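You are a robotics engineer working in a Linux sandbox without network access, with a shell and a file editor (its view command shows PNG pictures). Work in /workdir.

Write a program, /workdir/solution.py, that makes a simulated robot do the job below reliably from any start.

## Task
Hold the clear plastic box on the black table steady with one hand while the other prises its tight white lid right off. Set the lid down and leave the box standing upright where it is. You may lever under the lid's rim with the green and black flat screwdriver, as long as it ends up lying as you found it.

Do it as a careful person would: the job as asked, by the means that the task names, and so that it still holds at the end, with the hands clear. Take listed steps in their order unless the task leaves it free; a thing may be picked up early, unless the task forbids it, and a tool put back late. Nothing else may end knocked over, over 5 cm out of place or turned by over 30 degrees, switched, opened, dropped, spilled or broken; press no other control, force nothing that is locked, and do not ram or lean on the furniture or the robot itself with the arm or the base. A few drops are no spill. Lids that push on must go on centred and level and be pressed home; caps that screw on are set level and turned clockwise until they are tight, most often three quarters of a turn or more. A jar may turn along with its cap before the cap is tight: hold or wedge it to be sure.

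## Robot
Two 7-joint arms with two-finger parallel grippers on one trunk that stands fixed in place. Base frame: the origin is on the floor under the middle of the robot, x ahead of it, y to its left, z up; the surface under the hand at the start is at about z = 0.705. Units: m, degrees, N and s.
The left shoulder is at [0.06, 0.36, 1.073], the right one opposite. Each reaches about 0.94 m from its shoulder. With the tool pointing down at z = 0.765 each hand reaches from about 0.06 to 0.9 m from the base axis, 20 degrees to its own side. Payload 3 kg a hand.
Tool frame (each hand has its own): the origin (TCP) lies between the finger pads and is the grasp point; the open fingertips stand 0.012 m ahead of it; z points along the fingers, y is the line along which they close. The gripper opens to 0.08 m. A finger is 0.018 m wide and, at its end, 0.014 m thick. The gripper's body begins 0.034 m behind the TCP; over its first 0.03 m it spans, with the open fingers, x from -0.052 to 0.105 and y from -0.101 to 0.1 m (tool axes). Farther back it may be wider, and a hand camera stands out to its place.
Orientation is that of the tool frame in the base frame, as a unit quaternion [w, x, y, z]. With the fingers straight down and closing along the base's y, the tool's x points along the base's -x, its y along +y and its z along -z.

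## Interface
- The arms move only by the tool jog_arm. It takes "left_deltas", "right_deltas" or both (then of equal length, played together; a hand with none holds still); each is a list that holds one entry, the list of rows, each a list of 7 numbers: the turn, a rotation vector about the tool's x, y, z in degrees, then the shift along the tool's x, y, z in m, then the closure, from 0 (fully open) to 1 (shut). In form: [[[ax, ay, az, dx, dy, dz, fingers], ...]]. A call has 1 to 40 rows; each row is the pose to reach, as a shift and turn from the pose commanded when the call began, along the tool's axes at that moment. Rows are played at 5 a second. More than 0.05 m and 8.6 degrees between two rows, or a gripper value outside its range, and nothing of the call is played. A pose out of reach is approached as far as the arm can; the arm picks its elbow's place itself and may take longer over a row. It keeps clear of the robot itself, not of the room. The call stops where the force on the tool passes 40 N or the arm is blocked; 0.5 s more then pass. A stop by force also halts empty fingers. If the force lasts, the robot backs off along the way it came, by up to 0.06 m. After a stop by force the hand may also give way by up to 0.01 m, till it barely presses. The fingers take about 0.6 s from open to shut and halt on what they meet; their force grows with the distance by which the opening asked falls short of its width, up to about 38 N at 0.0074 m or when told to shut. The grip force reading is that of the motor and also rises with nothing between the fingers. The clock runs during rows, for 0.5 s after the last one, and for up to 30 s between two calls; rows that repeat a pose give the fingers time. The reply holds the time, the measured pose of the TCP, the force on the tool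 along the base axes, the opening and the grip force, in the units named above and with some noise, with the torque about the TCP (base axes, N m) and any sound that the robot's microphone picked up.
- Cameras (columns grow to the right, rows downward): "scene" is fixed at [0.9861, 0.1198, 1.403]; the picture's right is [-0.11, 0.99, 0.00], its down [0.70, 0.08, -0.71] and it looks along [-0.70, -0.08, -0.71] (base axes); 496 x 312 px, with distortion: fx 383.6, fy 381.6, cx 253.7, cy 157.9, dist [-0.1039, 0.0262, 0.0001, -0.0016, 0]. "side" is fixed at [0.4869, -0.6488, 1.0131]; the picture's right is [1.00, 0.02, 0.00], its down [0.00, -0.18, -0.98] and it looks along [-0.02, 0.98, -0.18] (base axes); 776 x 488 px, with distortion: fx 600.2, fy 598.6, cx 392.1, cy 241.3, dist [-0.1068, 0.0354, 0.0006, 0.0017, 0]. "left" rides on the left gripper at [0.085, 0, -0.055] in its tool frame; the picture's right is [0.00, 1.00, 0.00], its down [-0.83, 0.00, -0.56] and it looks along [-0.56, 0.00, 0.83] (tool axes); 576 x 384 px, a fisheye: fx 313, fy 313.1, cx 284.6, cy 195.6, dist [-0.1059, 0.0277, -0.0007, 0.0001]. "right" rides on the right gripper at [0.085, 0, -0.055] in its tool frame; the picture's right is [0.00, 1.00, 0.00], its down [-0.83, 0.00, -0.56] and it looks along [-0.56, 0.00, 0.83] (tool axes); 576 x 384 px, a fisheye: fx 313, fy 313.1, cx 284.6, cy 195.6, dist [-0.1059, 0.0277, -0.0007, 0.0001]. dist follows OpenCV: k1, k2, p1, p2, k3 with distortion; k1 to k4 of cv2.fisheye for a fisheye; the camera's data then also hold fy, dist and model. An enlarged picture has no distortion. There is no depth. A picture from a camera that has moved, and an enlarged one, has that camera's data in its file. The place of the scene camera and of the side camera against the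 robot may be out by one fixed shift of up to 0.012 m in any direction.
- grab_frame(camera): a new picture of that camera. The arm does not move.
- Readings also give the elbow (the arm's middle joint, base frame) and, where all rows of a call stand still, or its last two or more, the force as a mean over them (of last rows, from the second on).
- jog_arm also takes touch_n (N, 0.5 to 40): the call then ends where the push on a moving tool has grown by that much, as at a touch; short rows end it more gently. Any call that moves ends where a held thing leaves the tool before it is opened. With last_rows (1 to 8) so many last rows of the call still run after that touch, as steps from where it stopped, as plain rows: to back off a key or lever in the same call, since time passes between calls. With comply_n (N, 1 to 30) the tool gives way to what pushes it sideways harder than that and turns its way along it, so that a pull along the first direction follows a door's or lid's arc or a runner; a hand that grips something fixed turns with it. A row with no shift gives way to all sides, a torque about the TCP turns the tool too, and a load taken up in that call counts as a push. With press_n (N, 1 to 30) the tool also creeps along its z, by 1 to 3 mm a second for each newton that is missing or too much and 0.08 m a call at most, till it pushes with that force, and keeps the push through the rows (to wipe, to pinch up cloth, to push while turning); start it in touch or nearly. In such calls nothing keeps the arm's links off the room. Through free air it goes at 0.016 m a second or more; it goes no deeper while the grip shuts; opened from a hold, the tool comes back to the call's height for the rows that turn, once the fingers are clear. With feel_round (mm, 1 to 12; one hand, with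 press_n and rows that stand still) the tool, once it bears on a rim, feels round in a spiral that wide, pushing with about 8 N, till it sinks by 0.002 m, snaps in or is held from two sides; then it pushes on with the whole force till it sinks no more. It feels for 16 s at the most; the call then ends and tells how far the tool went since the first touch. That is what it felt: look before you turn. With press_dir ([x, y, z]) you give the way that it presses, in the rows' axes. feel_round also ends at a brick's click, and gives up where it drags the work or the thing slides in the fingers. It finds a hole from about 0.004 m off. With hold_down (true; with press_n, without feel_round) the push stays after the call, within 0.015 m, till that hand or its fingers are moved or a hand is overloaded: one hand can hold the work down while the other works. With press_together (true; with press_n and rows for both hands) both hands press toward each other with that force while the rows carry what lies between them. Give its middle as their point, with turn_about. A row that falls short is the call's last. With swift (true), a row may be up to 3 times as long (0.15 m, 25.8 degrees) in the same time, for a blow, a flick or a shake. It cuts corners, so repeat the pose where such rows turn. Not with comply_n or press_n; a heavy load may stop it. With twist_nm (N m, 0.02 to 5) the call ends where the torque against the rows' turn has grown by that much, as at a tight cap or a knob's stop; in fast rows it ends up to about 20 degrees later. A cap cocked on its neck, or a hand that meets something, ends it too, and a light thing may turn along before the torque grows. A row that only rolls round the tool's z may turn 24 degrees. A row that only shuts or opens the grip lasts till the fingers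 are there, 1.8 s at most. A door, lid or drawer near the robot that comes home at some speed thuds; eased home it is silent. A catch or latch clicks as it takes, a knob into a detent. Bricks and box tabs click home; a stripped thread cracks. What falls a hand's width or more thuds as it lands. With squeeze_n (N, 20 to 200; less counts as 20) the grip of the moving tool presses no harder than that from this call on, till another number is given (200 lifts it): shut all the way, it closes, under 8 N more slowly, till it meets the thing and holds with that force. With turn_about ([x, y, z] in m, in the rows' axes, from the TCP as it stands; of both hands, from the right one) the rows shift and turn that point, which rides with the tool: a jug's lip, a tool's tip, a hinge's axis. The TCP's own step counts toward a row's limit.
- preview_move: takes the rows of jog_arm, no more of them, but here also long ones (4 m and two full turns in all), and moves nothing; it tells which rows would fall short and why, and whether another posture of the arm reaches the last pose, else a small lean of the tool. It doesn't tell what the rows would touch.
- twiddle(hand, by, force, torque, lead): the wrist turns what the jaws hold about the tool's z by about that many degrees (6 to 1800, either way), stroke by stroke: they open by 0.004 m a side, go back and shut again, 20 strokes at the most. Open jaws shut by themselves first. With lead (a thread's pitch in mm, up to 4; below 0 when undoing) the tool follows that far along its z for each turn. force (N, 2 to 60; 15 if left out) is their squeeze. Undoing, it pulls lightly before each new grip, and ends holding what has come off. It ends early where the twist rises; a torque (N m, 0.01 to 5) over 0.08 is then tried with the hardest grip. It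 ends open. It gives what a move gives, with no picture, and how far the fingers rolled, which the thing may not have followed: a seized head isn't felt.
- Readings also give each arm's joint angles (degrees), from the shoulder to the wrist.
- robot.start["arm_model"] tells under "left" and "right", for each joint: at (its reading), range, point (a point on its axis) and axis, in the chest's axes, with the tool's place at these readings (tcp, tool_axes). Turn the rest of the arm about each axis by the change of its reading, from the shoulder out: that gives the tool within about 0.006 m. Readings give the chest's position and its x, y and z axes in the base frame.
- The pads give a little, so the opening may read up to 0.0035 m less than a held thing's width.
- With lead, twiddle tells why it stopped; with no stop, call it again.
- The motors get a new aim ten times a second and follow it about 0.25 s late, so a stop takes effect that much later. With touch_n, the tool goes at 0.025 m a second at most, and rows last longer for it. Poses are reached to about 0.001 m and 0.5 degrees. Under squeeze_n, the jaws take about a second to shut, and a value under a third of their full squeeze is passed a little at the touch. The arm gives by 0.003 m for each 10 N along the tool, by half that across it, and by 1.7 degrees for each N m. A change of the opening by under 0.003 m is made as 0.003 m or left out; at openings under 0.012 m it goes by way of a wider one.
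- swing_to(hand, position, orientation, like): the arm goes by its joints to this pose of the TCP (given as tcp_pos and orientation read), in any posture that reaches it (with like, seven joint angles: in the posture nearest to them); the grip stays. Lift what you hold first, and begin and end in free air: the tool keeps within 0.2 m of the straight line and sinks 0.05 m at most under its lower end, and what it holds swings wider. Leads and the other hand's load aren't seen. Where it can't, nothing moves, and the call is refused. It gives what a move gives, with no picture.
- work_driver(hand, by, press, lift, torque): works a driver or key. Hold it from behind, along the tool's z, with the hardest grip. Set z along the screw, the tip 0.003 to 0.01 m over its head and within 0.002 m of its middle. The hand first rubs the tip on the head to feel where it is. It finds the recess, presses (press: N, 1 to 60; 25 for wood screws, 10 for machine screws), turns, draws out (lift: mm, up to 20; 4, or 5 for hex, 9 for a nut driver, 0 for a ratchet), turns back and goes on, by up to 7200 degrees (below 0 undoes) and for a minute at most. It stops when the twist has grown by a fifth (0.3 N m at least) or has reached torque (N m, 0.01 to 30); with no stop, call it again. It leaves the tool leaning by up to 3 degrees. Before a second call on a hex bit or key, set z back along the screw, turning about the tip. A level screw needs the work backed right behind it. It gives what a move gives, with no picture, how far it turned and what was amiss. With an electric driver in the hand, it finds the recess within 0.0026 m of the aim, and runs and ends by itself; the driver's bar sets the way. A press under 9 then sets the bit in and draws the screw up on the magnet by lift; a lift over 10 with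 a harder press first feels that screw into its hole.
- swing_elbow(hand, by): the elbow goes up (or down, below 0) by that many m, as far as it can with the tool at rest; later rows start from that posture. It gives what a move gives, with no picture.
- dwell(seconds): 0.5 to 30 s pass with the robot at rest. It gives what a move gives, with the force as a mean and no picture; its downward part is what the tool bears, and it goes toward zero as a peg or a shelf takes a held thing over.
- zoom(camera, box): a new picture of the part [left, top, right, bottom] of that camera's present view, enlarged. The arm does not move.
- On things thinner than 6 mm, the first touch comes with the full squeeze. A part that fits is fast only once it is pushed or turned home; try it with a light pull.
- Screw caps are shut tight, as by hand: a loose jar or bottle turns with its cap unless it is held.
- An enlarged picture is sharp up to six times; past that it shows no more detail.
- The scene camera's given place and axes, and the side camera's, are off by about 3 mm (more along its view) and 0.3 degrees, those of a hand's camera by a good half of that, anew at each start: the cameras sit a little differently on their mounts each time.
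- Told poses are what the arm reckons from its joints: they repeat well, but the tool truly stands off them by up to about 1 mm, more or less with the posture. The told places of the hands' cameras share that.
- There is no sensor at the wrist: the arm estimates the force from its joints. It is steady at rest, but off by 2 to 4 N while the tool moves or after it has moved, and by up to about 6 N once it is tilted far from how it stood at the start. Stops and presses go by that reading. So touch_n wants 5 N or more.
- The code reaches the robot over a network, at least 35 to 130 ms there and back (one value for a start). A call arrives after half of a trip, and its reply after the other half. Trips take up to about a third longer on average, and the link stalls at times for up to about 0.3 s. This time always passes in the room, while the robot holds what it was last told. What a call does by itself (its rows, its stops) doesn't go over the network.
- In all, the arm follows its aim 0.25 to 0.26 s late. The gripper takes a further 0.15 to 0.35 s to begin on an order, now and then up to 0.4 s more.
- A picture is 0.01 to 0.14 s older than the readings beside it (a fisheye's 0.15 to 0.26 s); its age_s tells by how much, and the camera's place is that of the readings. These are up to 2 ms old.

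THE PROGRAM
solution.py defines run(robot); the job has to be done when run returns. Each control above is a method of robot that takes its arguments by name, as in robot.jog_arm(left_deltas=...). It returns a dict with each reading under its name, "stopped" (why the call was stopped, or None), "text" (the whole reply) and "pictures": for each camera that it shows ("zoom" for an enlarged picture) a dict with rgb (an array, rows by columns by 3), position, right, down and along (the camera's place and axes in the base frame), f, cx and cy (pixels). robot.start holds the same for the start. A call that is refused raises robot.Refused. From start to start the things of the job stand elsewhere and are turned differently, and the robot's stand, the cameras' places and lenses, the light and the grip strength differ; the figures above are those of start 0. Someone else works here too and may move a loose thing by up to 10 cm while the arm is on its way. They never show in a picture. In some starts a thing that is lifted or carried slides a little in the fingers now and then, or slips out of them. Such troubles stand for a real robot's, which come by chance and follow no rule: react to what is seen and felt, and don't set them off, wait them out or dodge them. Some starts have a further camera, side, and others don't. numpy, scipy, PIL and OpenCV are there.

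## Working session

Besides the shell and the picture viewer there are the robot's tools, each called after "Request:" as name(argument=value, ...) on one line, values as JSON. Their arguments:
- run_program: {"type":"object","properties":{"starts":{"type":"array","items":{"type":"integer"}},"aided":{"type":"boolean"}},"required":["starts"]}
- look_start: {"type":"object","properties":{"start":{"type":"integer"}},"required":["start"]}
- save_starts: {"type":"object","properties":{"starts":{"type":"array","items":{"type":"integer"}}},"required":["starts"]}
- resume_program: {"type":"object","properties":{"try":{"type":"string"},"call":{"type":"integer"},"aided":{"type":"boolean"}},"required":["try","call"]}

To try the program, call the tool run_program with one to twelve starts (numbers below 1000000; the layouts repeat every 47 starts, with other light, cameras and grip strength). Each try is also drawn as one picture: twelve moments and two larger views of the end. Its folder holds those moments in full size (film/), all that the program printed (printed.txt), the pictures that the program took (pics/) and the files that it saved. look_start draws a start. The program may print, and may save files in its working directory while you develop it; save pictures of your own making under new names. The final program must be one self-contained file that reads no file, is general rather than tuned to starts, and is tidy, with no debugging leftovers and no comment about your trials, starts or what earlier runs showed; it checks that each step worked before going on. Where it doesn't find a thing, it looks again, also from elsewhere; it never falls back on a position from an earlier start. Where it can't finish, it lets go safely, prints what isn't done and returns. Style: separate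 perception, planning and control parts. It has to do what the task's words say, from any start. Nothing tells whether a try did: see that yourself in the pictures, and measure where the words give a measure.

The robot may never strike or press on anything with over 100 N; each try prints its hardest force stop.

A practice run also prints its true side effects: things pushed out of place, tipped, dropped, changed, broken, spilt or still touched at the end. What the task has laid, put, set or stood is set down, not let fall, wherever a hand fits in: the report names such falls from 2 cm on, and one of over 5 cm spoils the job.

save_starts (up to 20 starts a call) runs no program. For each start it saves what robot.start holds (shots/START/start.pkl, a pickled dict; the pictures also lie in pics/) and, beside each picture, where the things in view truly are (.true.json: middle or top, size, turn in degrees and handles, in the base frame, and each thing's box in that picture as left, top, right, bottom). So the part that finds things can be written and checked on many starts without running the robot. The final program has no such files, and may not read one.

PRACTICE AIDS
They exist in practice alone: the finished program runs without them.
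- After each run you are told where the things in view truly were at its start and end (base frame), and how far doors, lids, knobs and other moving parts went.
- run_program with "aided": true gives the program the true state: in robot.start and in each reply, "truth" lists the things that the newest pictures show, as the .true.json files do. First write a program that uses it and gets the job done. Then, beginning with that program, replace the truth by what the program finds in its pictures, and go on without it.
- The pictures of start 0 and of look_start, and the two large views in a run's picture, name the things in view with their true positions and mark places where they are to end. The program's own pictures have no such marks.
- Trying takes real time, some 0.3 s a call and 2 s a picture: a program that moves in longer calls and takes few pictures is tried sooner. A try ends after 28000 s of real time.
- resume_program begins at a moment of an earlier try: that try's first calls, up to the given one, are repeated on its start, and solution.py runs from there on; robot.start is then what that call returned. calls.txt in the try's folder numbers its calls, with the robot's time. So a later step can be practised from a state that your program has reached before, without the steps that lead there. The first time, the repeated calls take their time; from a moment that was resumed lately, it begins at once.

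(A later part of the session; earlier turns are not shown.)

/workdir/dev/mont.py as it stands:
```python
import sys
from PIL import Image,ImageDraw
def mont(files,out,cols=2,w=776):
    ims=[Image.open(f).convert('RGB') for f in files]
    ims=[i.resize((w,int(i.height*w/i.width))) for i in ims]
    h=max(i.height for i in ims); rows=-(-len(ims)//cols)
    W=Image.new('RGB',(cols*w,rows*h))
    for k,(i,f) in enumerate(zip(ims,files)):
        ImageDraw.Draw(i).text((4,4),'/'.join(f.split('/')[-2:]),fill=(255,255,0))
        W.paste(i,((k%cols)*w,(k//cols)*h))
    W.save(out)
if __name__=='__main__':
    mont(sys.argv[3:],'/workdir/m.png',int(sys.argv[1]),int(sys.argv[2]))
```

Request:
run_program(starts=[7001,7013,7025,7037,7049,7061,7073,7085,7097,7109])

```text
start 7001: the program ran to its end; ended at 63 s after 36 calls; force stops 0; side effects: none; picture: runs/030_start7001/film.png
truly, at the start (base frame, m): lidded parts box middle [0.68, -0.005, 0.735], turned -180.0 degrees; lid middle [0.68, -0.005, 0.764], turned -180.0 degrees; flat screwdriver middle [0.65, 0.35, 0.72], turned 90.0 degrees; right brass pad middle [0.801, 0.211, 0.749], slid to 0.0 (shut 0.0, open 0.0); left brass pad middle [0.801, 0.255, 0.749], slid to 0.0 (shut 0.0, open 0.0); tester dial middle [0.801, 0.349, 0.757], turned to 0.0 degrees (shut 0.0, open 80.0); long clear terminal cover middle [0.917, -0.305, 0.75], turned 90.0 degrees; test button middle [0.841, 0.252, 0.752], slid to -0.0 (shut 0.0, open 0.003); plug-in relay middle [0.935, -0.183, 0.767], turned 90.0 degrees; tester relay base middle [0.835, 0.297, 0.76], slid to 0.0 (shut 0.0, open 0.0); board wire middle [0.933, -0.131, 0.77], turned 90.0 degrees
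truly, at the end (base frame, m): lidded parts box middle [0.68, -0.004, 0.735], turned 180.0 degrees; lid middle [0.693, -0.144, 0.723], turned -180.0 degrees; sixth rear base first low rear screw middle [0.904, -0.187, 0.733], turned to 0.0 degrees (shut 0.0, open 1440.0); sixth rear base second low rear screw middle [0.904, -0.179, 0.733], turned to 0.0 degrees (shut 0.0, open 1440.0); fifth rear base third low rear screw middle [0.904, -0.202, 0.733], turned to 0.0 degrees (shut 0.0, open 1440.0); fifth rear base second low rear screw middle [0.904, -0.209, 0.733], turned to 0.0 degrees (shut 0.0, open 1440.0); seventh rear base first low rear screw middle [0.904, -0.163, 0.733], turned to 0.0 degrees (shut 0.0, open 1440.0); fifth rear base first low rear screw middle [0.904, -0.216, 0.733], turned to 0.0 degrees (shut 0.0, open 1440.0); seventh rear base second low rear screw middle [0.904, -0.156, 0.733], turned to 0.0 degrees (shut 0.0, open 1440.0); sixth rear base first high rear screw middle [0.915, -0.187, 0.743], turned to 0.0 degrees (shut 0.0, open 1440.0); sixth rear base second high rear screw middle [0.915, -0.179, 0.743], turned to 0.0 degrees (shut 0.0, open 1440.0); fifth rear base fourth high rear screw middle [0.915, -0.199, 0.743], turned to 0.0 degrees (shut 0.0, open 1440.0); fifth rear base third high rear screw middle [0.915, -0.206, 0.743], turned to 0.0 degrees (shut 0.0, open 1440.0); seventh rear base third low rear screw middle [0.904, -0.149, 0.733], turned to 0.0 degrees (shut 0.0, open 1440.0); seventh rear base first high rear screw middle [0.915, -0.167, 0.743], turned to 0.0 degrees (shut 0.0, open 1440.0); plug-in relay middle [0.935, -0.183, 0.767], turned 90.0 degrees
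truly, parts that move: right brass pad slides from 0 (shut) to 0 (open) mm: 0 at the start, 0 to 0 on the way, 0 at the end; left brass pad slides from 0 (shut) to 0 (open) mm: 0 at the start, 0 to 0 on the way, 0 at the end; tester dial turns from 0 (shut) to 80 (open) degrees: 0 at the start, 0 to 0 on the way, 0 at the end; test button slides from 0 (shut) to 3 (open) mm: -0 at the start, -0 to -0 on the way, -0 at the end; tester relay base slides from 0 (shut) to 0 (open) mm: 0 at the start, 0 to 0 on the way, 0 at the end; black wire length turns from 0 (shut) to 110 (open) degrees: 0 at the start, 0 to 0 on the way, -0 at the end; blue wire length turns from 0 (shut) to 110 (open) degrees: 0 at the start, 0 to 0 on the way, 0 at the end; blue wire length turns from 0 (shut) to 110 (open) degrees: 0 at the start, 0 to 0 on the way, 0 at the end
Done: the lid lies on the table and the box stands open in its place.

start 7013: the program ran to its end; ended at 61 s after 35 calls; force stops 0; side effects: none; picture: runs/030_start7013/film.png
truly, at the start (base frame, m): lidded parts box middle [0.68, 0.06, 0.735], turned -180.0 degrees; lid middle [0.68, 0.06, 0.764], turned -180.0 degrees; flat screwdriver middle [0.65, 0.35, 0.72], turned 90.0 degrees; right brass pad middle [0.801, 0.276, 0.749], slid to 0.0 (shut 0.0, open 0.0); left brass pad middle [0.801, 0.32, 0.749], slid to 0.0 (shut 0.0, open 0.0); test button middle [0.841, 0.317, 0.752], slid to -0.0 (shut 0.0, open 0.003); tester dial middle [0.801, 0.414, 0.757], turned to 0.0 degrees (shut 0.0, open 80.0); tester relay base middle [0.835, 0.362, 0.76], slid to 0.0 (shut 0.0, open 0.0); relay tester middle [0.835, 0.35, 0.726], turned 90.0 degrees
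truly, at the end (base frame, m): lidded parts box middle [0.682, 0.061, 0.735], turned 180.0 degrees; lid middle [0.693, -0.077, 0.723], turned -180.0 degrees; board wire middle [0.933, -0.131, 0.77], turned 90.0 degrees; eighth rear base first low rear screw middle [0.904, -0.105, 0.733], turned to 0.0 degrees (shut 0.0, open 1440.0); eighth rear base second low rear screw middle [0.904, -0.098, 0.733], turned to 0.0 degrees (shut 0.0, open 1440.0); eighth rear base third low rear screw middle [0.904, -0.091, 0.733], turned to 0.0 degrees (shut 0.0, open 1440.0); seventh rear base third low rear screw middle [0.904, -0.149, 0.733], turned to 0.0 degrees (shut 0.0, open 1440.0); eighth rear base first high rear screw middle [0.915, -0.109, 0.743], turned to 0.0 degrees (shut 0.0, open 1440.0); seventh rear base second low rear screw middle [0.904, -0.156, 0.733], turned to 0.0 degrees (shut 0.0, open 1440.0); eighth rear base second high rear screw middle [0.915, -0.102, 0.743], turned to 0.0 degrees (shut 0.0, open 1440.0); short clear terminal cover middle [0.921, -0.127, 0.75], turned 90.0 degrees; eighth rear base third high rear screw middle [0.915, -0.095, 0.743], turned to 0.0 degrees (shut 0.0, open 1440.0); seventh rear base fourth high rear screw middle [0.915, -0.146, 0.743], turned to 0.0 degrees (shut 0.0, open 1440.0); seventh rear base first low rear screw middle [0.904, -0.163, 0.733], turned to 0.0 degrees (shut 0.0, open 1440.0); eighth rear base fourth high rear screw middle [0.915, -0.088, 0.743], turned to 0.0 degrees (shut 0.0, open 1440.0); seventh rear base third high rear screw middle [0.915, -0.153, 0.743], turned to 0.0 degrees (shut 0.0, open 1440.0)
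truly, parts that move: right brass pad slides from 0 (shut) to 0 (open) mm: 0 at the start, 0 to 0 on the way, 0 at the end; left brass pad slides from 0 (shut) to 0 (open) mm: 0 at the start, 0 to 0 on the way, 0 at the end; test button slides from 0 (shut) to 3 (open) mm: -0 at the start, -0 to -0 on the way, -0 at the end; tester dial turns from 0 (shut) to 80 (open) degrees: 0 at the start, 0 to 0 on the way, 0 at the end; tester relay base slides from 0 (shut) to 0 (open) mm: 0 at the start, 0 to 0 on the way, 0 at the end; blue wire length turns from 0 (shut) to 110 (open) degrees: 0 at the start, 0 to 0 on the way, 0 at the end; black wire length turns from 0 (shut) to 110 (open) degrees: 0 at the start, 0 to 0 on the way, -0 at the end; blue wire length turns from 0 (shut) to 110 (open) degrees: 0 at the start, 0 to 0 on the way, 0 at the end
Done: the lid lies on the table and the box stands open in its place.

start 7025: the program ran to its end; ended at 64 s after 36 calls; force stops 0; side effects: none; picture: runs/030_start7025/film.png
truly, at the start (base frame, m): lidded parts box middle [0.68, -0.086, 0.735], turned -180.0 degrees; right brass pad middle [0.801, 0.13, 0.749], slid to 0.0 (shut 0.0, open 0.0); left brass pad middle [0.801, 0.174, 0.749], slid to 0.0 (shut 0.0, open 0.0); lid middle [0.68, -0.086, 0.764], turned -180.0 degrees; test button middle [0.841, 0.171, 0.752], slid to -0.0 (shut 0.0, open 0.003); tester relay base middle [0.835, 0.216, 0.76], slid to 0.0 (shut 0.0, open 0.0); tester dial middle [0.801, 0.268, 0.757], turned to 0.0 degrees (shut 0.0, open 80.0); flat screwdriver middle [0.65, 0.3, 0.72], turned 90.0 degrees; relay tester middle [0.835, 0.204, 0.726], turned 90.0 degrees; nine volt battery middle [0.871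, 0.266, 0.773], turned 90.0 degrees; battery holder middle [0.871, 0.266, 0.753], slid to 0.0 (shut 0.0, open 0.0); blue wire length middle [0.893, 0.085, 0.707], turned to 0.0 degrees (shut 0.0, open 110.0); black wire length middle [0.904, 0.023, 0.707], turned to 0.0 degrees (shut 0.0, open 110.0); blue wire length middle [0.918, 0.06, 0.707], turned to 0.0 degrees (shut 0.0, open 110.0); plug-in relay middle [0.796, 0.364, 0.718], turned 98.0 degrees; yellow wire length middle [0.937, 0.101, 0.707], turned to 0.0 degrees (shut 0.0, open 110.0)
truly, at the end (base frame, m): lidded parts box middle [0.682, -0.084, 0.735], turned 179.0 degrees; lid middle [0.692, -0.225, 0.723], turned -179.0 degrees; fifth rear base first low rear screw middle [0.904, -0.266, 0.733], turned to 0.0 degrees (shut 0.0, open 1440.0); fifth rear base second low rear screw middle [0.904, -0.259, 0.733], turned to 0.0 degrees (shut 0.0, open 1440.0); fourth rear base third low rear screw middle [0.904, -0.282, 0.733], turned to 0.0 degrees (shut 0.0, open 1440.0); fifth rear base third low rear screw middle [0.904, -0.252, 0.733], turned to 0.0 degrees (shut 0.0, open 1440.0); fourth rear base second low rear screw middle [0.904, -0.289, 0.733], turned to 0.0 degrees (shut 0.0, open 1440.0); fourth rear base first low rear screw middle [0.904, -0.296, 0.733], turned to 0.0 degrees (shut 0.0, open 1440.0); sixth rear base first low rear screw middle [0.904, -0.237, 0.733], turned to 0.0 degrees (shut 0.0, open 1440.0); fifth rear base first high rear screw middle [0.915, -0.27, 0.743], turned to 0.0 degrees (shut 0.0, open 1440.0); fifth rear base second high rear screw middle [0.915, -0.263, 0.743], turned to 0.0 degrees (shut 0.0, open 1440.0); fourth rear base fourth high rear screw middle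 [0.915, -0.279, 0.743], turned to 0.0 degrees (shut 0.0, open 1440.0); fifth rear base third high rear screw middle [0.915, -0.256, 0.743], turned to 0.0 degrees (shut 0.0, open 1440.0); fourth rear base third high rear screw middle [0.915, -0.286, 0.743], turned to 0.0 degrees (shut 0.0, open 1440.0); fifth rear base fourth high rear screw middle [0.915, -0.249, 0.743], turned to 0.0 degrees (shut 0.0, open 1440.0); sixth rear base second low rear screw middle [0.904, -0.229, 0.733], turned to 0.0 degrees (shut 0.0, open 1440.0)
truly, parts that move: right brass pad slides from 0 (shut) to 0 (open) mm: 0 at the start, 0 to 0 on the way, 0 at the end; left brass pad slides from 0 (shut) to 0 (open) mm: 0 at the start, 0 to 0 on the way, 0 at the end; test button slides from 0 (shut) to 3 (open) mm: -0 at the start, -0 to -0 on the way, -0 at the end; tester relay base slides from 0 (shut) to 0 (open) mm: 0 at the start, 0 to 0 on the way, 0 at the end; tester dial turns from 0 (shut) to 80 (open) degrees: 0 at the start, 0 to 0 on the way, 0 at the end; battery holder slides from 0 (shut) to 0 (open) mm: 0 at the start, 0 to 0 on the way, 0 at the end; blue wire length turns from 0 (shut) to 110 (open) degrees: 0 at the start, 0 to 0 on the way, 0 at the end; black wire length turns from 0 (shut) to 110 (open) degrees: 0 at the start, 0 to 0 on the way, -0 at the end
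Done: the lid lies on the table and the box stands open in its place.

start 7037: the program ran to its end; ended at 85 s after 49 calls; force stops 0; side effects: none; picture: runs/030_start7037/film.png
truly, at the start (base frame, m): lidded parts box middle [0.592, 0.15, 0.735], turned 180.0 degrees; long clear terminal cover middle [0.867, -0.256, 0.75], turned 90.0 degrees; plug-in relay middle [0.885, -0.133, 0.767], turned 90.0 degrees; blue wire length middle [0.902, -0.171, 0.767], turned to -0.0 degrees (shut 0.0, open 110.0); lid middle [0.592, 0.15, 0.764], turned 180.0 degrees; board wire middle [0.906, -0.21, 0.766], turned 90.0 degrees; plug-in relay middle [0.885, -0.321, 0.767], turned 90.0 degrees; fourth rear relay base middle [0.885, -0.19, 0.738], slid to -0.0 (shut 0.0, open 0.0); board wire middle [0.883, -0.081, 0.77], turned 90.0 degrees; fifth rear relay base middle [0.885, -0.16, 0.738], slid to -0.0 (shut 0.0, open 0.0); black wire length middle [0.905, -0.166, 0.761], turned to -0.0 degrees (shut 0.0, open 110.0); sixth rear relay base middle [0.885, -0.133, 0.739], slid to 0.0 (shut 0.0, open 0.0); board wire middle [0.909, -0.265, 0.757], turned 90.0 degrees; short clear terminal cover middle [0.871, -0.078, 0.75], turned 90.0 degrees; flat screwdriver middle [0.6, 0.4, 0.72], turned 90.0 degrees; board wire middle [0.917, -0.258, 0.76], turned 90.0 degrees
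truly, at the end (base frame, m): lidded parts box middle [0.594, 0.15, 0.735], turned 179.0 degrees; lid middle [0.603, 0.007, 0.723], turned -180.0 degrees; flat screwdriver middle [0.6, 0.4, 0.72], turned 90.0 degrees; black wire length middle [0.854, 0.122, 0.707], turned to 0.0 degrees (shut 0.0, open 110.0); board wire middle [0.883, -0.081, 0.77], turned 90.0 degrees; short clear terminal cover middle [0.871, -0.078, 0.75], turned 90.0 degrees; yellow wire length middle [0.895, -0.054, 0.767], turned to 0.0 degrees (shut 0.0, open 110.0); blue wire length middle [0.843, 0.184, 0.707], turned to 0.0 degrees (shut 0.0, open 110.0); eighth rear relay base middle [0.885, -0.049, 0.738], slid to -0.0 (shut 0.0, open 0.0); black wire length middle [0.881, 0.099, 0.709], turned to 0.0 degrees (shut 0.0, open 110.0); black wire length middle [0.882, 0.105, 0.707], turned to 0.0 degrees (shut 0.0, open 110.0); blue wire length middle [0.868, 0.16, 0.707], turned to 0.0 degrees (shut 0.0, open 110.0); right brass pad middle [0.713, 0.366, 0.749], slid to 0.0 (shut 0.0, open 0.0); fork lead middle [0.894, 0.135, 0.706], turned 90.0 degrees; plug-in relay middle [0.885, -0.133, 0.767], turned 90.0 degrees; black wire length middle [0.903, -0.096, 0.762], turned to -0.0 degrees (shut 0.0, open 110.0)
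truly, parts that move: blue wire length turns from 0 (shut) to 110 (open) degrees: -0 at the start, -0 to -0 on the way, 0 at the end; fourth rear relay base slides from 0 (shut) to 0 (open) mm: -0 at the start, -0 to -0 on the way, -0 at the end; fifth rear relay base slides from 0 (shut) to 0 (open) mm: -0 at the start, -0 to -0 on the way, -0 at the end; black wire length turns from 0 (shut) to 110 (open) degrees: -0 at the start, -0 to -0 on the way, 0 at the end; sixth rear relay base slides from 0 (shut) to 0 (open) mm: 0 at the start, 0 to 0 on the way, 0 at the end; right brass pad slides from 0 (shut) to 0 (open) mm: 0 at the start, 0 to 0 on the way, 0 at the end; yellow wire length turns from 0 (shut) to 110 (open) degrees: -0 at the start, -0 to -0 on the way, 0 at the end; blue wire length turns from 0 (shut) to 110 (open) degrees: -0 at the start, -0 to -0 on the way, -0 at the end
Done: the lid lies on the table and the box stands open in its place.

start 7049: the program ran to its end; ended at 61 s after 35 calls; force stops 0; side effects: none; picture: runs/030_start7049/film.png
truly, at the start (base frame, m): lidded parts box middle [0.551, 0.1, 0.735], turned -180.0 degrees; lid middle [0.551, 0.1, 0.764], turned -180.0 degrees; long clear terminal cover middle [0.867, -0.305, 0.75], turned 90.0 degrees; plug-in relay middle [0.885, -0.183, 0.767], turned 90.0 degrees; plug-in relay middle [0.885, -0.371, 0.767], turned 90.0 degrees; flat screwdriver middle [0.6, 0.35, 0.72], turned 90.0 degrees; fourth rear relay base middle [0.885, -0.239, 0.738], slid to -0.0 (shut 0.0, open 0.0); board wire middle [0.906, -0.259, 0.766], turned 90.0 degrees; blue wire length middle [0.903, -0.221, 0.767], turned to -0.0 degrees (shut 0.0, open 110.0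); right brass pad middle [0.672, 0.316, 0.749], slid to 0.0 (shut 0.0, open 0.0); fifth rear relay base middle [0.885, -0.209, 0.738], slid to -0.0 (shut 0.0, open 0.0); board wire middle [0.883, -0.131, 0.77], turned 90.0 degrees; black wire length middle [0.905, -0.216, 0.761], turned to -0.0 degrees (shut 0.0, open 110.0); board wire middle [0.909, -0.315, 0.757], turned 90.0 degrees; sixth rear relay base middle [0.885, -0.183, 0.739], slid to 0.0 (shut 0.0, open 0.0); short clear terminal cover middle [0.871, -0.127, 0.75], turned 90.0 degrees
truly, at the end (base frame, m): lidded parts box middle [0.553, 0.1, 0.735], turned -180.0 degrees; lid middle [0.562, -0.04, 0.723], turned -180.0 degrees; flat screwdriver middle [0.6, 0.35, 0.72], turned 90.0 degrees; short clear terminal cover middle [0.871, -0.127, 0.75], turned 90.0 degrees; board wire middle [0.883, -0.131, 0.77], turned 90.0 degrees; yellow wire length middle [0.895, -0.104, 0.767], turned to 0.0 degrees (shut 0.0, open 110.0); right brass pad middle [0.672, 0.316, 0.749], slid to 0.0 (shut 0.0, open 0.0); plug-in relay middle [0.885, -0.183, 0.767], turned 90.0 degrees; eighth rear relay base middle [0.885, -0.098, 0.738], slid to -0.0 (shut 0.0, open 0.0); seventh rear relay base middle [0.885, -0.156, 0.738], slid to -0.0 (shut 0.0, open 0.0); yellow wire length middle [0.901, -0.162, 0.771], turned to -0.0 degrees (shut 0.0, open 110.0); black wire length middle [0.903, -0.146, 0.762], turned to -0.0 degrees (shut 0.0, open 110.0); sixth rear relay base middle [0.885, -0.183, 0.739], slid to 0.0 (shut 0.0, open 0.0); fifth rear relay base middle [0.885, -0.209, 0.738], slid to -0.0 (shut 0.0, open 0.0); black wire length middle [0.854, 0.072, 0.707], turned to 0.0 degrees (shut 0.0, open 110.0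); left brass pad middle [0.672, 0.36, 0.749], slid to 0.0 (shut 0.0, open 0.0)
truly, parts that move: fourth rear relay base slides from 0 (shut) to 0 (open) mm: -0 at the start, -0 to -0 on the way, -0 at the end; blue wire length turns from 0 (shut) to 110 (open) degrees: -0 at the start, -0 to -0 on the way, 0 at the end; right brass pad slides from 0 (shut) to 0 (open) mm: 0 at the start, 0 to 0 on the way, 0 at the end; fifth rear relay base slides from 0 (shut) to 0 (open) mm: -0 at the start, -0 to -0 on the way, -0 at the end; black wire length turns from 0 (shut) to 110 (open) degrees: -0 at the start, -0 to -0 on the way, -0 at the end; sixth rear relay base slides from 0 (shut) to 0 (open) mm: 0 at the start, 0 to 0 on the way, 0 at the end; left brass pad slides from 0 (shut) to 0 (open) mm: 0 at the start, 0 to 0 on the way, 0 at the end; test button slides from 0 (shut) to 3 (open) mm: -0 at the start, -0 to -0 on the way, -0 at the end
Done: the lid lies on the table and the box stands open in its place.

start 7061: the program ran to its end; ended at 63 s after 35 calls; force stops 0; side effects: none; picture: runs/030_start7061/film.png
truly, at the start (base frame, m): lidded parts box middle [0.68, 0.067, 0.735], turned -180.0 degrees; flat screwdriver middle [0.65, 0.4, 0.72], turned 90.0 degrees; lid middle [0.68, 0.067, 0.764], turned -180.0 degrees; right brass pad middle [0.801, 0.283, 0.749], slid to 0.0 (shut 0.0, open 0.0); left brass pad middle [0.801, 0.327, 0.749], slid to 0.0 (shut 0.0, open 0.0); tester dial middle [0.801, 0.421, 0.757], turned to 0.0 degrees (shut 0.0, open 80.0); tester relay base middle [0.835, 0.369, 0.76], slid to 0.0 (shut 0.0, open 0.0); test button middle [0.841, 0.324, 0.752], slid to -0.0 (shut 0.0, open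 0.003); relay tester middle [0.835, 0.357, 0.726], turned 90.0 degrees; nine volt battery middle [0.871, 0.419, 0.773], turned 90.0 degrees; battery holder middle [0.871, 0.419, 0.753], slid to 0.0 (shut 0.0, open 0.0); plug-in relay middle [0.796, 0.517, 0.718], turned 98.0 degrees
truly, at the end (base frame, m): lidded parts box middle [0.681, 0.068, 0.735], turned 180.0 degrees; lid middle [0.693, -0.071, 0.723], turned -180.0 degrees; seventh rear base first low rear screw middle [0.904, -0.113, 0.733], turned to 0.0 degrees (shut 0.0, open 1440.0); seventh rear base second low rear screw middle [0.904, -0.106, 0.733], turned to 0.0 degrees (shut 0.0, open 1440.0); sixth rear base second low rear screw middle [0.904, -0.129, 0.733], turned to 0.0 degrees (shut 0.0, open 1440.0); seventh rear base third low rear screw middle [0.904, -0.099, 0.733], turned to 0.0 degrees (shut 0.0, open 1440.0); sixth rear base first low rear screw middle [0.904, -0.137, 0.733], turned to 0.0 degrees (shut 0.0, open 1440.0); board wire middle [0.933, -0.081, 0.77], turned 90.0 degrees; seventh rear base first high rear screw middle [0.915, -0.117, 0.743], turned to 0.0 degrees (shut 0.0, open 1440.0); seventh rear base second high rear screw middle [0.915, -0.11, 0.743], turned to 0.0 degrees (shut 0.0, open 1440.0); seventh rear base third high rear screw middle [0.915, -0.103, 0.743], turned to 0.0 degrees (shut 0.0, open 1440.0); sixth rear base second high rear screw middle [0.915, -0.129, 0.743], turned to 0.0 degrees (shut 0.0, open 1440.0); seventh rear base fourth high rear screw middle [0.915, -0.096, 0.743], turned to 0.0 degrees (shut 0.0, open 1440.0); fifth rear base third low rear screw middle [0.904, -0.152, 0.733], turned to 0.0 degrees (shut 0.0, open 1440.0); sixth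 rear base first high rear screw middle [0.915, -0.137, 0.743], turned to 0.0 degrees (shut 0.0, open 1440.0); plug-in relay middle [0.935, -0.133, 0.767], turned 90.0 degrees
truly, parts that move: right brass pad slides from 0 (shut) to 0 (open) mm: 0 at the start, 0 to 0 on the way, 0 at the end; left brass pad slides from 0 (shut) to 0 (open) mm: 0 at the start, 0 to 0 on the way, 0 at the end; tester dial turns from 0 (shut) to 80 (open) degrees: 0 at the start, 0 to 0 on the way, 0 at the end; tester relay base slides from 0 (shut) to 0 (open) mm: 0 at the start, 0 to 0 on the way, 0 at the end; test button slides from 0 (shut) to 3 (open) mm: -0 at the start, -0 to -0 on the way, -0 at the end; battery holder slides from 0 (shut) to 0 (open) mm: 0 at the start, 0 to 0 on the way, 0 at the end; black wire length turns from 0 (shut) to 110 (open) degrees: 0 at the start, 0 to 0 on the way, 0 at the end; blue wire length turns from 0 (shut) to 110 (open) degrees: 0 at the start, 0 to 0 on the way, 0 at the end
Done: the lid lies on the table and the box stands open in its place.

start 7073: the program ran to its end; ended at 62 s after 36 calls; force stops 0; side effects: none; picture: runs/030_start7073/film.png
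truly, at the start (base frame, m): lidded parts box middle [0.55, 0.1, 0.735], turned -180.0 degrees; right brass pad middle [0.671, 0.316, 0.749], slid to 0.0 (shut 0.0, open 0.0); left brass pad middle [0.671, 0.36, 0.749], slid to 0.0 (shut 0.0, open 0.0); test button middle [0.711, 0.357, 0.752], slid to -0.0 (shut 0.0, open 0.003); tester relay base middle [0.705, 0.402, 0.76], slid to 0.0 (shut 0.0, open 0.0); flat screwdriver middle [0.6, 0.35, 0.72], turned 90.0 degrees; tester dial middle [0.671, 0.454, 0.757], turned to 0.0 degrees (shut 0.0, open 80.0); nine volt battery middle [0.741, 0.452, 0.773], turned 90.0 degrees; relay tester middle [0.705, 0.39, 0.726], turned 90.0 degrees; lid middle [0.55, 0.1, 0.764], turned -180.0 degrees; battery holder middle [0.741, 0.452, 0.753], slid to 0.0 (shut 0.0, open 0.0); plug-in relay middle [0.885, -0.183, 0.767], turned 90.0 degrees; long clear terminal cover middle [0.867, -0.305, 0.75], turned 90.0 degrees; board wire middle [0.883, -0.131, 0.77], turned 90.0 degrees; short clear terminal cover middle [0.871, -0.127, 0.75], turned 90.0 degrees; pliers middle [0.827, 0.39, 0.713], turned -98.0 degrees
truly, at the end (base frame, m): lidded parts box middle [0.551, 0.1, 0.735], turned 180.0 degrees; lid middle [0.562, -0.038, 0.723], turned 180.0 degrees; flat screwdriver middle [0.6, 0.35, 0.72], turned 90.0 degrees; short clear terminal cover middle [0.871, -0.127, 0.75], turned 90.0 degrees; board wire middle [0.883, -0.131, 0.77], turned 90.0 degrees; right brass pad middle [0.671, 0.316, 0.749], slid to 0.0 (shut 0.0, open 0.0); yellow wire length middle [0.895, -0.104, 0.767], turned to 0.0 degrees (shut 0.0, open 110.0); plug-in relay middle [0.885, -0.183, 0.767], turned 90.0 degrees; eighth rear relay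 base middle [0.885, -0.098, 0.738], slid to -0.0 (shut 0.0, open 0.0); board wire middle [0.904, -0.122, 0.761], turned 90.0 degrees; seventh rear relay base middle [0.885, -0.156, 0.738], slid to -0.0 (shut 0.0, open 0.0); sixth rear relay base middle [0.885, -0.183, 0.739], slid to 0.0 (shut 0.0, open 0.0); fifth rear relay base middle [0.885, -0.209, 0.738], slid to -0.0 (shut 0.0, open 0.0); black wire length middle [0.854, 0.072, 0.707], turned to 0.0 degrees (shut 0.0, open 110.0); left brass pad middle [0.671, 0.36, 0.749], slid to 0.0 (shut 0.0, open 0.0); blue wire length middle [0.903, -0.221, 0.767], turned to -0.0 degrees (shut 0.0, open 110.0)
truly, parts that move: right brass pad slides from 0 (shut) to 0 (open) mm: 0 at the start, 0 to 0 on the way, 0 at the end; left brass pad slides from 0 (shut) to 0 (open) mm: 0 at the start, 0 to 0 on the way, 0 at the end; test button slides from 0 (shut) to 3 (open) mm: -0 at the start, -0 to -0 on the way, -0 at the end; tester relay base slides from 0 (shut) to 0 (open) mm: 0 at the start, 0 to 0 on the way, 0 at the end; tester dial turns from 0 (shut) to 80 (open) degrees: 0 at the start, 0 to 0 on the way, 0 at the end; battery holder slides from 0 (shut) to 0 (open) mm: 0 at the start, 0 to 0 on the way, 0 at the end; fourth rear relay base slides from 0 (shut) to 0 (open) mm: -0 at the start, -0 to -0 on the way, -0 at the end; fifth rear relay base slides from 0 (shut) to 0 (open) mm: -0 at the start, -0 to -0 on the way, -0 at the end
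Done: the lid lies on the table and the box stands open in its place.

start 7085: the program ran to its end; ended at 61 s after 35 calls; force stops 0; side effects: none; picture: runs/030_start7085/film.png
truly, at the start (base frame, m): lidded parts box middle [0.58, 0.035, 0.735], turned 180.0 degrees; flat screwdriver middle [0.55, 0.35, 0.72], turned 90.0 degrees; right brass pad middle [0.701, 0.251, 0.749], slid to 0.0 (shut 0.0, open 0.0); lid middle [0.58, 0.035, 0.764], turned 180.0 degrees; left brass pad middle [0.701, 0.295, 0.749], slid to 0.0 (shut 0.0, open 0.0); test button middle [0.741, 0.292, 0.752], slid to -0.0 (shut 0.0, open 0.003); tester relay base middle [0.735, 0.337, 0.76], slid to 0.0 (shut 0.0, open 0.0); tester dial middle [0.701, 0.389, 0.757], turned to 0.0 degrees (shut 0.0, open 80.0); relay tester middle [0.735, 0.325, 0.726], turned 90.0 degrees; long clear terminal cover middle [0.817, -0.306, 0.75], turned 90.0 degrees; plug-in relay middle [0.835, -0.371, 0.767], turned 90.0 degrees; nine volt battery middle [0.771, 0.387, 0.773], turned 90.0 degrees; plug-in relay middle [0.835, -0.418, 0.767], turned 90.0 degrees; battery holder middle [0.771, 0.387, 0.753], slid to 0.0 (shut 0.0, open 0.0); board wire middle [0.856, -0.26, 0.766], turned 90.0 degrees; plug-in relay middle [0.835, -0.183, 0.767], turned 90.0 degrees
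truly, at the end (base frame, m): lidded parts box middle [0.581, 0.036, 0.735], turned 179.0 degrees; lid middle [0.591, -0.105, 0.723], turned 180.0 degrees; seventh rear base third low rear screw middle [0.803, -0.15, 0.733], turned to 0.0 degrees (shut 0.0, open 1440.0); seventh rear base second low rear screw middle [0.803, -0.157, 0.733], turned to 0.0 degrees (shut 0.0, open 1440.0); board wire middle [0.833, -0.131, 0.77], turned 90.0 degrees; seventh rear base first low rear screw middle [0.803, -0.164, 0.733], turned to 0.0 degrees (shut 0.0, open 1440.0); sixth rear base second low rear screw middle [0.803, -0.179, 0.733], turned to 0.0 degrees (shut 0.0, open 1440.0); seventh rear base fourth high rear screw middle [0.814, -0.146, 0.743], turned to 0.0 degrees (shut 0.0, open 1440.0); seventh rear base third high rear screw middle [0.814, -0.153, 0.743], turned to 0.0 degrees (shut 0.0, open 1440.0); seventh rear base second high rear screw middle [0.814, -0.16, 0.743], turned to 0.0 degrees (shut 0.0, open 1440.0); seventh rear base first high rear screw middle [0.814, -0.167, 0.743], turned to 0.0 degrees (shut 0.0, open 1440.0); sixth rear base first low rear screw middle [0.803, -0.187, 0.733], turned to 0.0 degrees (shut 0.0, open 1440.0); eighth rear base first low rear screw middle [0.803, -0.106, 0.733], turned to 0.0 degrees (shut 0.0, open 1440.0); short clear terminal cover middle [0.821, -0.128, 0.75], turned 90.0 degrees; sixth rear base second high rear screw middle [0.814, -0.179, 0.743], turned to 0.0 degrees (shut 0.0, open 1440.0); eighth rear base second low rear screw middle [0.803, -0.099, 0.733], turned to 0.0 degrees (shut 0.0, open 1440.0)
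truly, parts that move: right brass pad slides from 0 (shut) to 0 (open) mm: 0 at the start, 0 to 0 on the way, 0 at the end; left brass pad slides from 0 (shut) to 0 (open) mm: 0 at the start, 0 to 0 on the way, 0 at the end; test button slides from 0 (shut) to 3 (open) mm: -0 at the start, -0 to -0 on the way, -0 at the end; tester relay base slides from 0 (shut) to 0 (open) mm: 0 at the start, 0 to 0 on the way, 0 at the end; tester dial turns from 0 (shut) to 80 (open) degrees: 0 at the start, 0 to 0 on the way, 0 at the end; battery holder slides from 0 (shut) to 0 (open) mm: 0 at the start, 0 to 0 on the way, 0 at the end; blue wire length turns from 0 (shut) to 110 (open) degrees: -0 at the start, -0 to -0 on the way, -0 at the end; third rear relay base slides from 0 (shut) to 0 (open) mm: -0 at the start, -0 to -0 on the way, -0 at the end
Done: the lid lies on the table and the box stands open in its place.

start 7097: the program ran to its end; ended at 62 s after 36 calls; force stops 0; side effects: none; picture: runs/030_start7097/film.png
truly, at the start (base frame, m): lidded parts box middle [0.545, 0.1, 0.735], turned -180.0 degrees; left brass pad middle [0.666, 0.36, 0.749], slid to 0.0 (shut 0.0, open 0.0); right brass pad middle [0.666, 0.316, 0.749], slid to 0.0 (shut 0.0, open 0.0); tester relay base middle [0.7, 0.402, 0.76], slid to 0.0 (shut 0.0, open 0.0); test button middle [0.706, 0.357, 0.752], slid to -0.0 (shut 0.0, open 0.003); tester dial middle [0.666, 0.454, 0.757], turned to 0.0 degrees (shut 0.0, open 80.0); nine volt battery middle [0.736, 0.452, 0.773], turned 90.0 degrees; flat screwdriver middle [0.55, 0.35, 0.72], turned 90.0 degrees; relay tester middle [0.7, 0.39, 0.726], turned 90.0 degrees; battery holder middle [0.736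, 0.452, 0.753], slid to 0.0 (shut 0.0, open 0.0); board wire middle [0.833, -0.131, 0.77], turned 90.0 degrees; plug-in relay middle [0.835, -0.183, 0.767], turned 90.0 degrees; lid middle [0.545, 0.1, 0.764], turned -180.0 degrees; plug-in relay middle [0.661, 0.55, 0.718], turned 98.0 degrees; yellow wire length middle [0.851, -0.162, 0.771], turned to -0.0 degrees (shut 0.0, open 110.0); short clear terminal cover middle [0.821, -0.127, 0.75], turned 90.0 degrees
truly, at the end (base frame, m): lidded parts box middle [0.546, 0.101, 0.735], turned 180.0 degrees; lid middle [0.556, -0.037, 0.723], turned -180.0 degrees; board wire middle [0.833, -0.131, 0.77], turned 90.0 degrees; short clear terminal cover middle [0.821, -0.127, 0.75], turned 90.0 degrees; flat screwdriver middle [0.55, 0.35, 0.72], turned 90.0 degrees; yellow wire length middle [0.845, -0.104, 0.767], turned to 0.0 degrees (shut 0.0, open 110.0); plug-in relay middle [0.835, -0.183, 0.767], turned 90.0 degrees; eighth rear relay base middle [0.835, -0.098, 0.738], slid to -0.0 (shut 0.0, open 0.0); yellow wire length middle [0.851, -0.162, 0.771], turned to -0.0 degrees (shut 0.0, open 110.0); seventh rear relay base middle [0.835, -0.156, 0.738], slid to -0.0 (shut 0.0, open 0.0); sixth rear relay base middle [0.835, -0.183, 0.739], slid to 0.0 (shut 0.0, open 0.0); fifth rear relay base middle [0.835, -0.209, 0.738], slid to -0.0 (shut 0.0, open 0.0); black wire length middle [0.804, 0.072, 0.707], turned to 0.0 degrees (shut 0.0, open 110.0); blue wire length middle [0.853, -0.221, 0.767], turned to -0.0 degrees (shut 0.0, open 110.0); board wire middle [0.874, -0.164, 0.755], turned 90.0 degrees; right brass pad middle [0.666, 0.316, 0.749], slid to 0.0 (shut 0.0, open 0.0)
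truly, parts that move: left brass pad slides from 0 (shut) to 0 (open) mm: 0 at the start, 0 to 0 on the way, 0 at the end; right brass pad slides from 0 (shut) to 0 (open) mm: 0 at the start, 0 to 0 on the way, 0 at the end; tester relay base slides from 0 (shut) to 0 (open) mm: 0 at the start, 0 to 0 on the way, 0 at the end; test button slides from 0 (shut) to 3 (open) mm: -0 at the start, -0 to -0 on the way, -0 at the end; tester dial turns from 0 (shut) to 80 (open) degrees: 0 at the start, 0 to 0 on the way, 0 at the end; battery holder slides from 0 (shut) to 0 (open) mm: 0 at the start, 0 to 0 on the way, 0 at the end; yellow wire length turns from 0 (shut) to 110 (open) degrees: -0 at the start, -0 to -0 on the way, 0 at the end; blue wire length turns from 0 (shut) to 110 (open) degrees: -0 at the start, -0 to -0 on the way, -0 at the end
Done: the lid lies on the table and the box stands open in its place.

start 7109: the program ran to its end; ended at 63 s after 36 calls; force stops 0; side effects: none; picture: runs/030_start7109/film.png
truly, at the start (base frame, m): lidded parts box middle [0.68, -0.017, 0.735], turned -180.0 degrees; lid middle [0.68, -0.017, 0.764], turned -180.0 degrees; flat screwdriver middle [0.65, 0.35, 0.72], turned 90.0 degrees; right brass pad middle [0.801, 0.199, 0.749], slid to 0.0 (shut 0.0, open 0.0); left brass pad middle [0.801, 0.243, 0.749], slid to 0.0 (shut 0.0, open 0.0); tester dial middle [0.801, 0.337, 0.757], turned to 0.0 degrees (shut 0.0, open 80.0); test button middle [0.841, 0.24, 0.752], slid to -0.0 (shut 0.0, open 0.003)
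truly, at the end (base frame, m): lidded parts box middle [0.681, -0.016, 0.735], turned 180.0 degrees; lid middle [0.693, -0.157, 0.723], turned 180.0 degrees; fifth rear base third low rear screw middle [0.904, -0.202, 0.733], turned to 0.0 degrees (shut 0.0, open 1440.0); fifth rear base second low rear screw middle [0.904, -0.209, 0.733], turned to 0.0 degrees (shut 0.0, open 1440.0); sixth rear base first low rear screw middle [0.904, -0.187, 0.733], turned to 0.0 degrees (shut 0.0, open 1440.0); fifth rear base first low rear screw middle [0.904, -0.216, 0.733], turned to 0.0 degrees (shut 0.0, open 1440.0); sixth rear base second low rear screw middle [0.904, -0.179, 0.733], turned to 0.0 degrees (shut 0.0, open 1440.0); fourth rear base third low rear screw middle [0.904, -0.232, 0.733], turned to 0.0 degrees (shut 0.0, open 1440.0); fifth rear base fourth high rear screw middle [0.915, -0.199, 0.743], turned to 0.0 degrees (shut 0.0, open 1440.0); fifth rear base third high rear screw middle [0.915, -0.206, 0.743], turned to 0.0 degrees (shut 0.0, open 1440.0); fifth rear base second high rear screw middle [0.915, -0.213, 0.743], turned to 0.0 degrees (shut 0.0, open 1440.0); sixth rear base first high rear screw middle [0.915, -0.187, 0.743], turned to 0.0 degrees (shut 0.0, open 1440.0); seventh rear base first low rear screw middle [0.904, -0.163, 0.733], turned to 0.0 degrees (shut 0.0, open 1440.0); fifth rear base first high rear screw middle [0.915, -0.22, 0.743], turned to 0.0 degrees (shut 0.0, open 1440.0); fourth rear base second low rear screw middle [0.904, -0.239, 0.733], turned to 0.0 degrees (shut 0.0, open 1440.0); sixth rear base second high rear screw middle [0.915, -0.179, 0.743], turned to 0.0 degrees (shut 0.0, open 1440.0)
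truly, parts that move: right brass pad slides from 0 (shut) to 0 (open) mm: 0 at the start, 0 to 0 on the way, 0 at the end; left brass pad slides from 0 (shut) to 0 (open) mm: 0 at the start, 0 to 0 on the way, 0 at the end; tester dial turns from 0 (shut) to 80 (open) degrees: 0 at the start, 0 to 0 on the way, 0 at the end; test button slides from 0 (shut) to 3 (open) mm: -0 at the start, -0 to -0 on the way, -0 at the end; black wire length turns from 0 (shut) to 110 (open) degrees: 0 at the start, 0 to 0 on the way, 0 at the end; blue wire length turns from 0 (shut) to 110 (open) degrees: 0 at the start, 0 to 0 on the way, 0 at the end; eighth rear relay base slides from 0 (shut) to 0 (open) mm: -0 at the start, -0 to -0 on the way, -0 at the end; yellow wire length turns from 0 (shut) to 110 (open) degrees: 0 at the start, 0 to 0 on the way, -0 at the end
Done: the lid lies on the table and the box stands open in its place.
```

```bash
cd /workdir && sed -n 21,42p runs/030_start7037/calls.txt | tr '\n' ';' && ls runs/030_start7037/pics | grep png | tr '\n' ' ' && python dev/mont.py 5 380 $(for d in runs/030_start*; do ls $d/film/11_*.png; done) && cmp solution.py dev/main.py && cmp solution.py runs/030_start7037/solution.py && echo same
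```

```text
21 33.1 s jog_arm;22 35.3 s jog_arm;23 37.3 s jog_arm;24 42.4 s jog_arm;25 43.9 s jog_arm;26 45.7 s jog_arm;27 46.8 s jog_arm;28 48.2 s jog_arm;29 49.6 s jog_arm;30 51.1 s jog_arm;31 52.1 s jog_arm;32 52.2 s grab_frame;33 53.7 s jog_arm;34 53.8 s grab_frame;35 56.8 s jog_arm;36 58.8 s jog_arm;37 65.9 s jog_arm;38 67.3 s jog_arm;39 69.0 s jog_arm;40 72.0 s jog_arm;41 75.4 s jog_arm;42 76.8 s jog_arm;000_left.png 000_right.png 000_scene.png 000_side.png 003_left.png 006_left.png 012_left.png 040_right.png 043_right.png 062_left.png 063_right.png same
```

View /workdir/m.png

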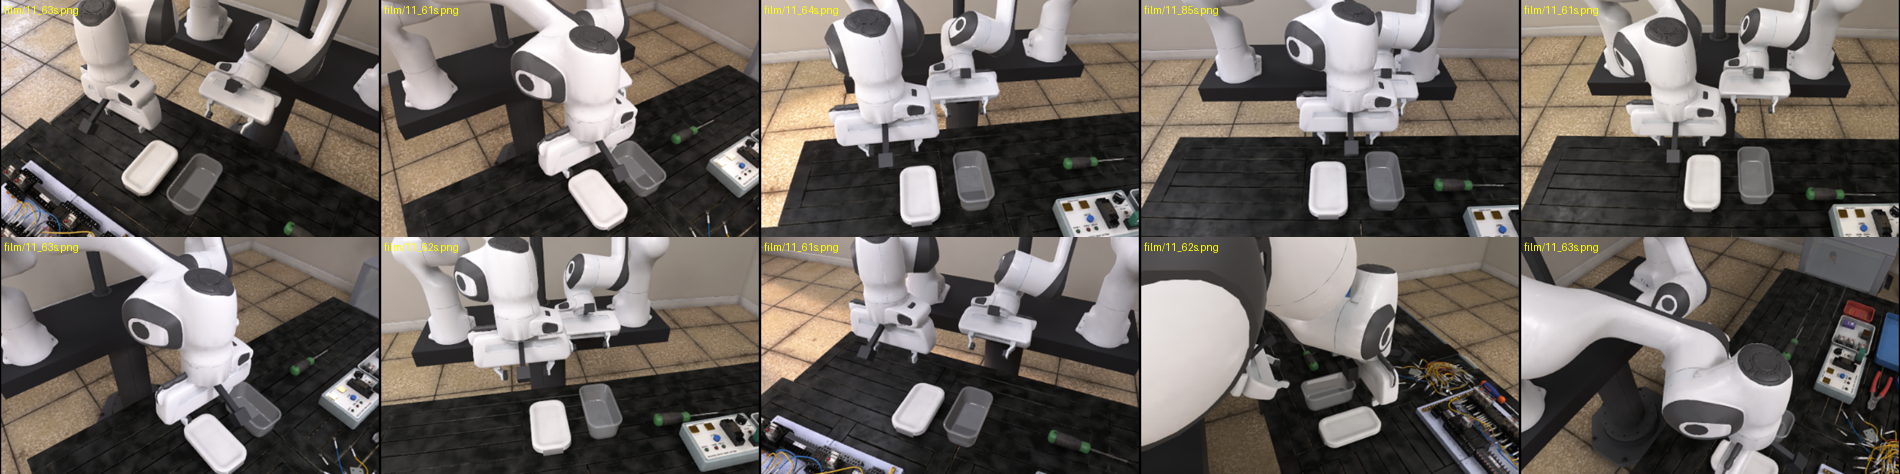

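View /workdir/runs/030_start7037/film.png

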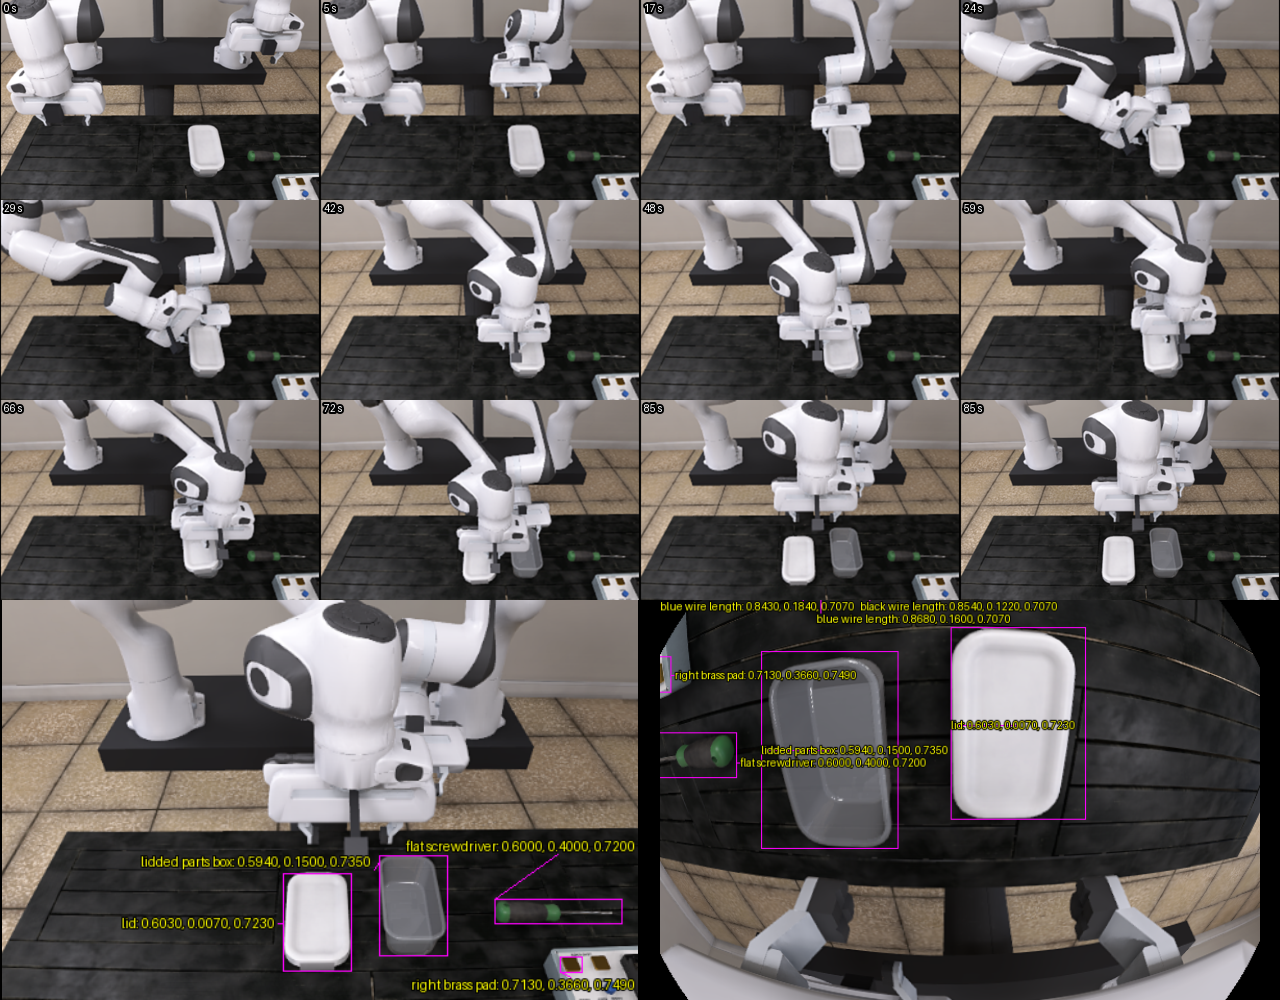

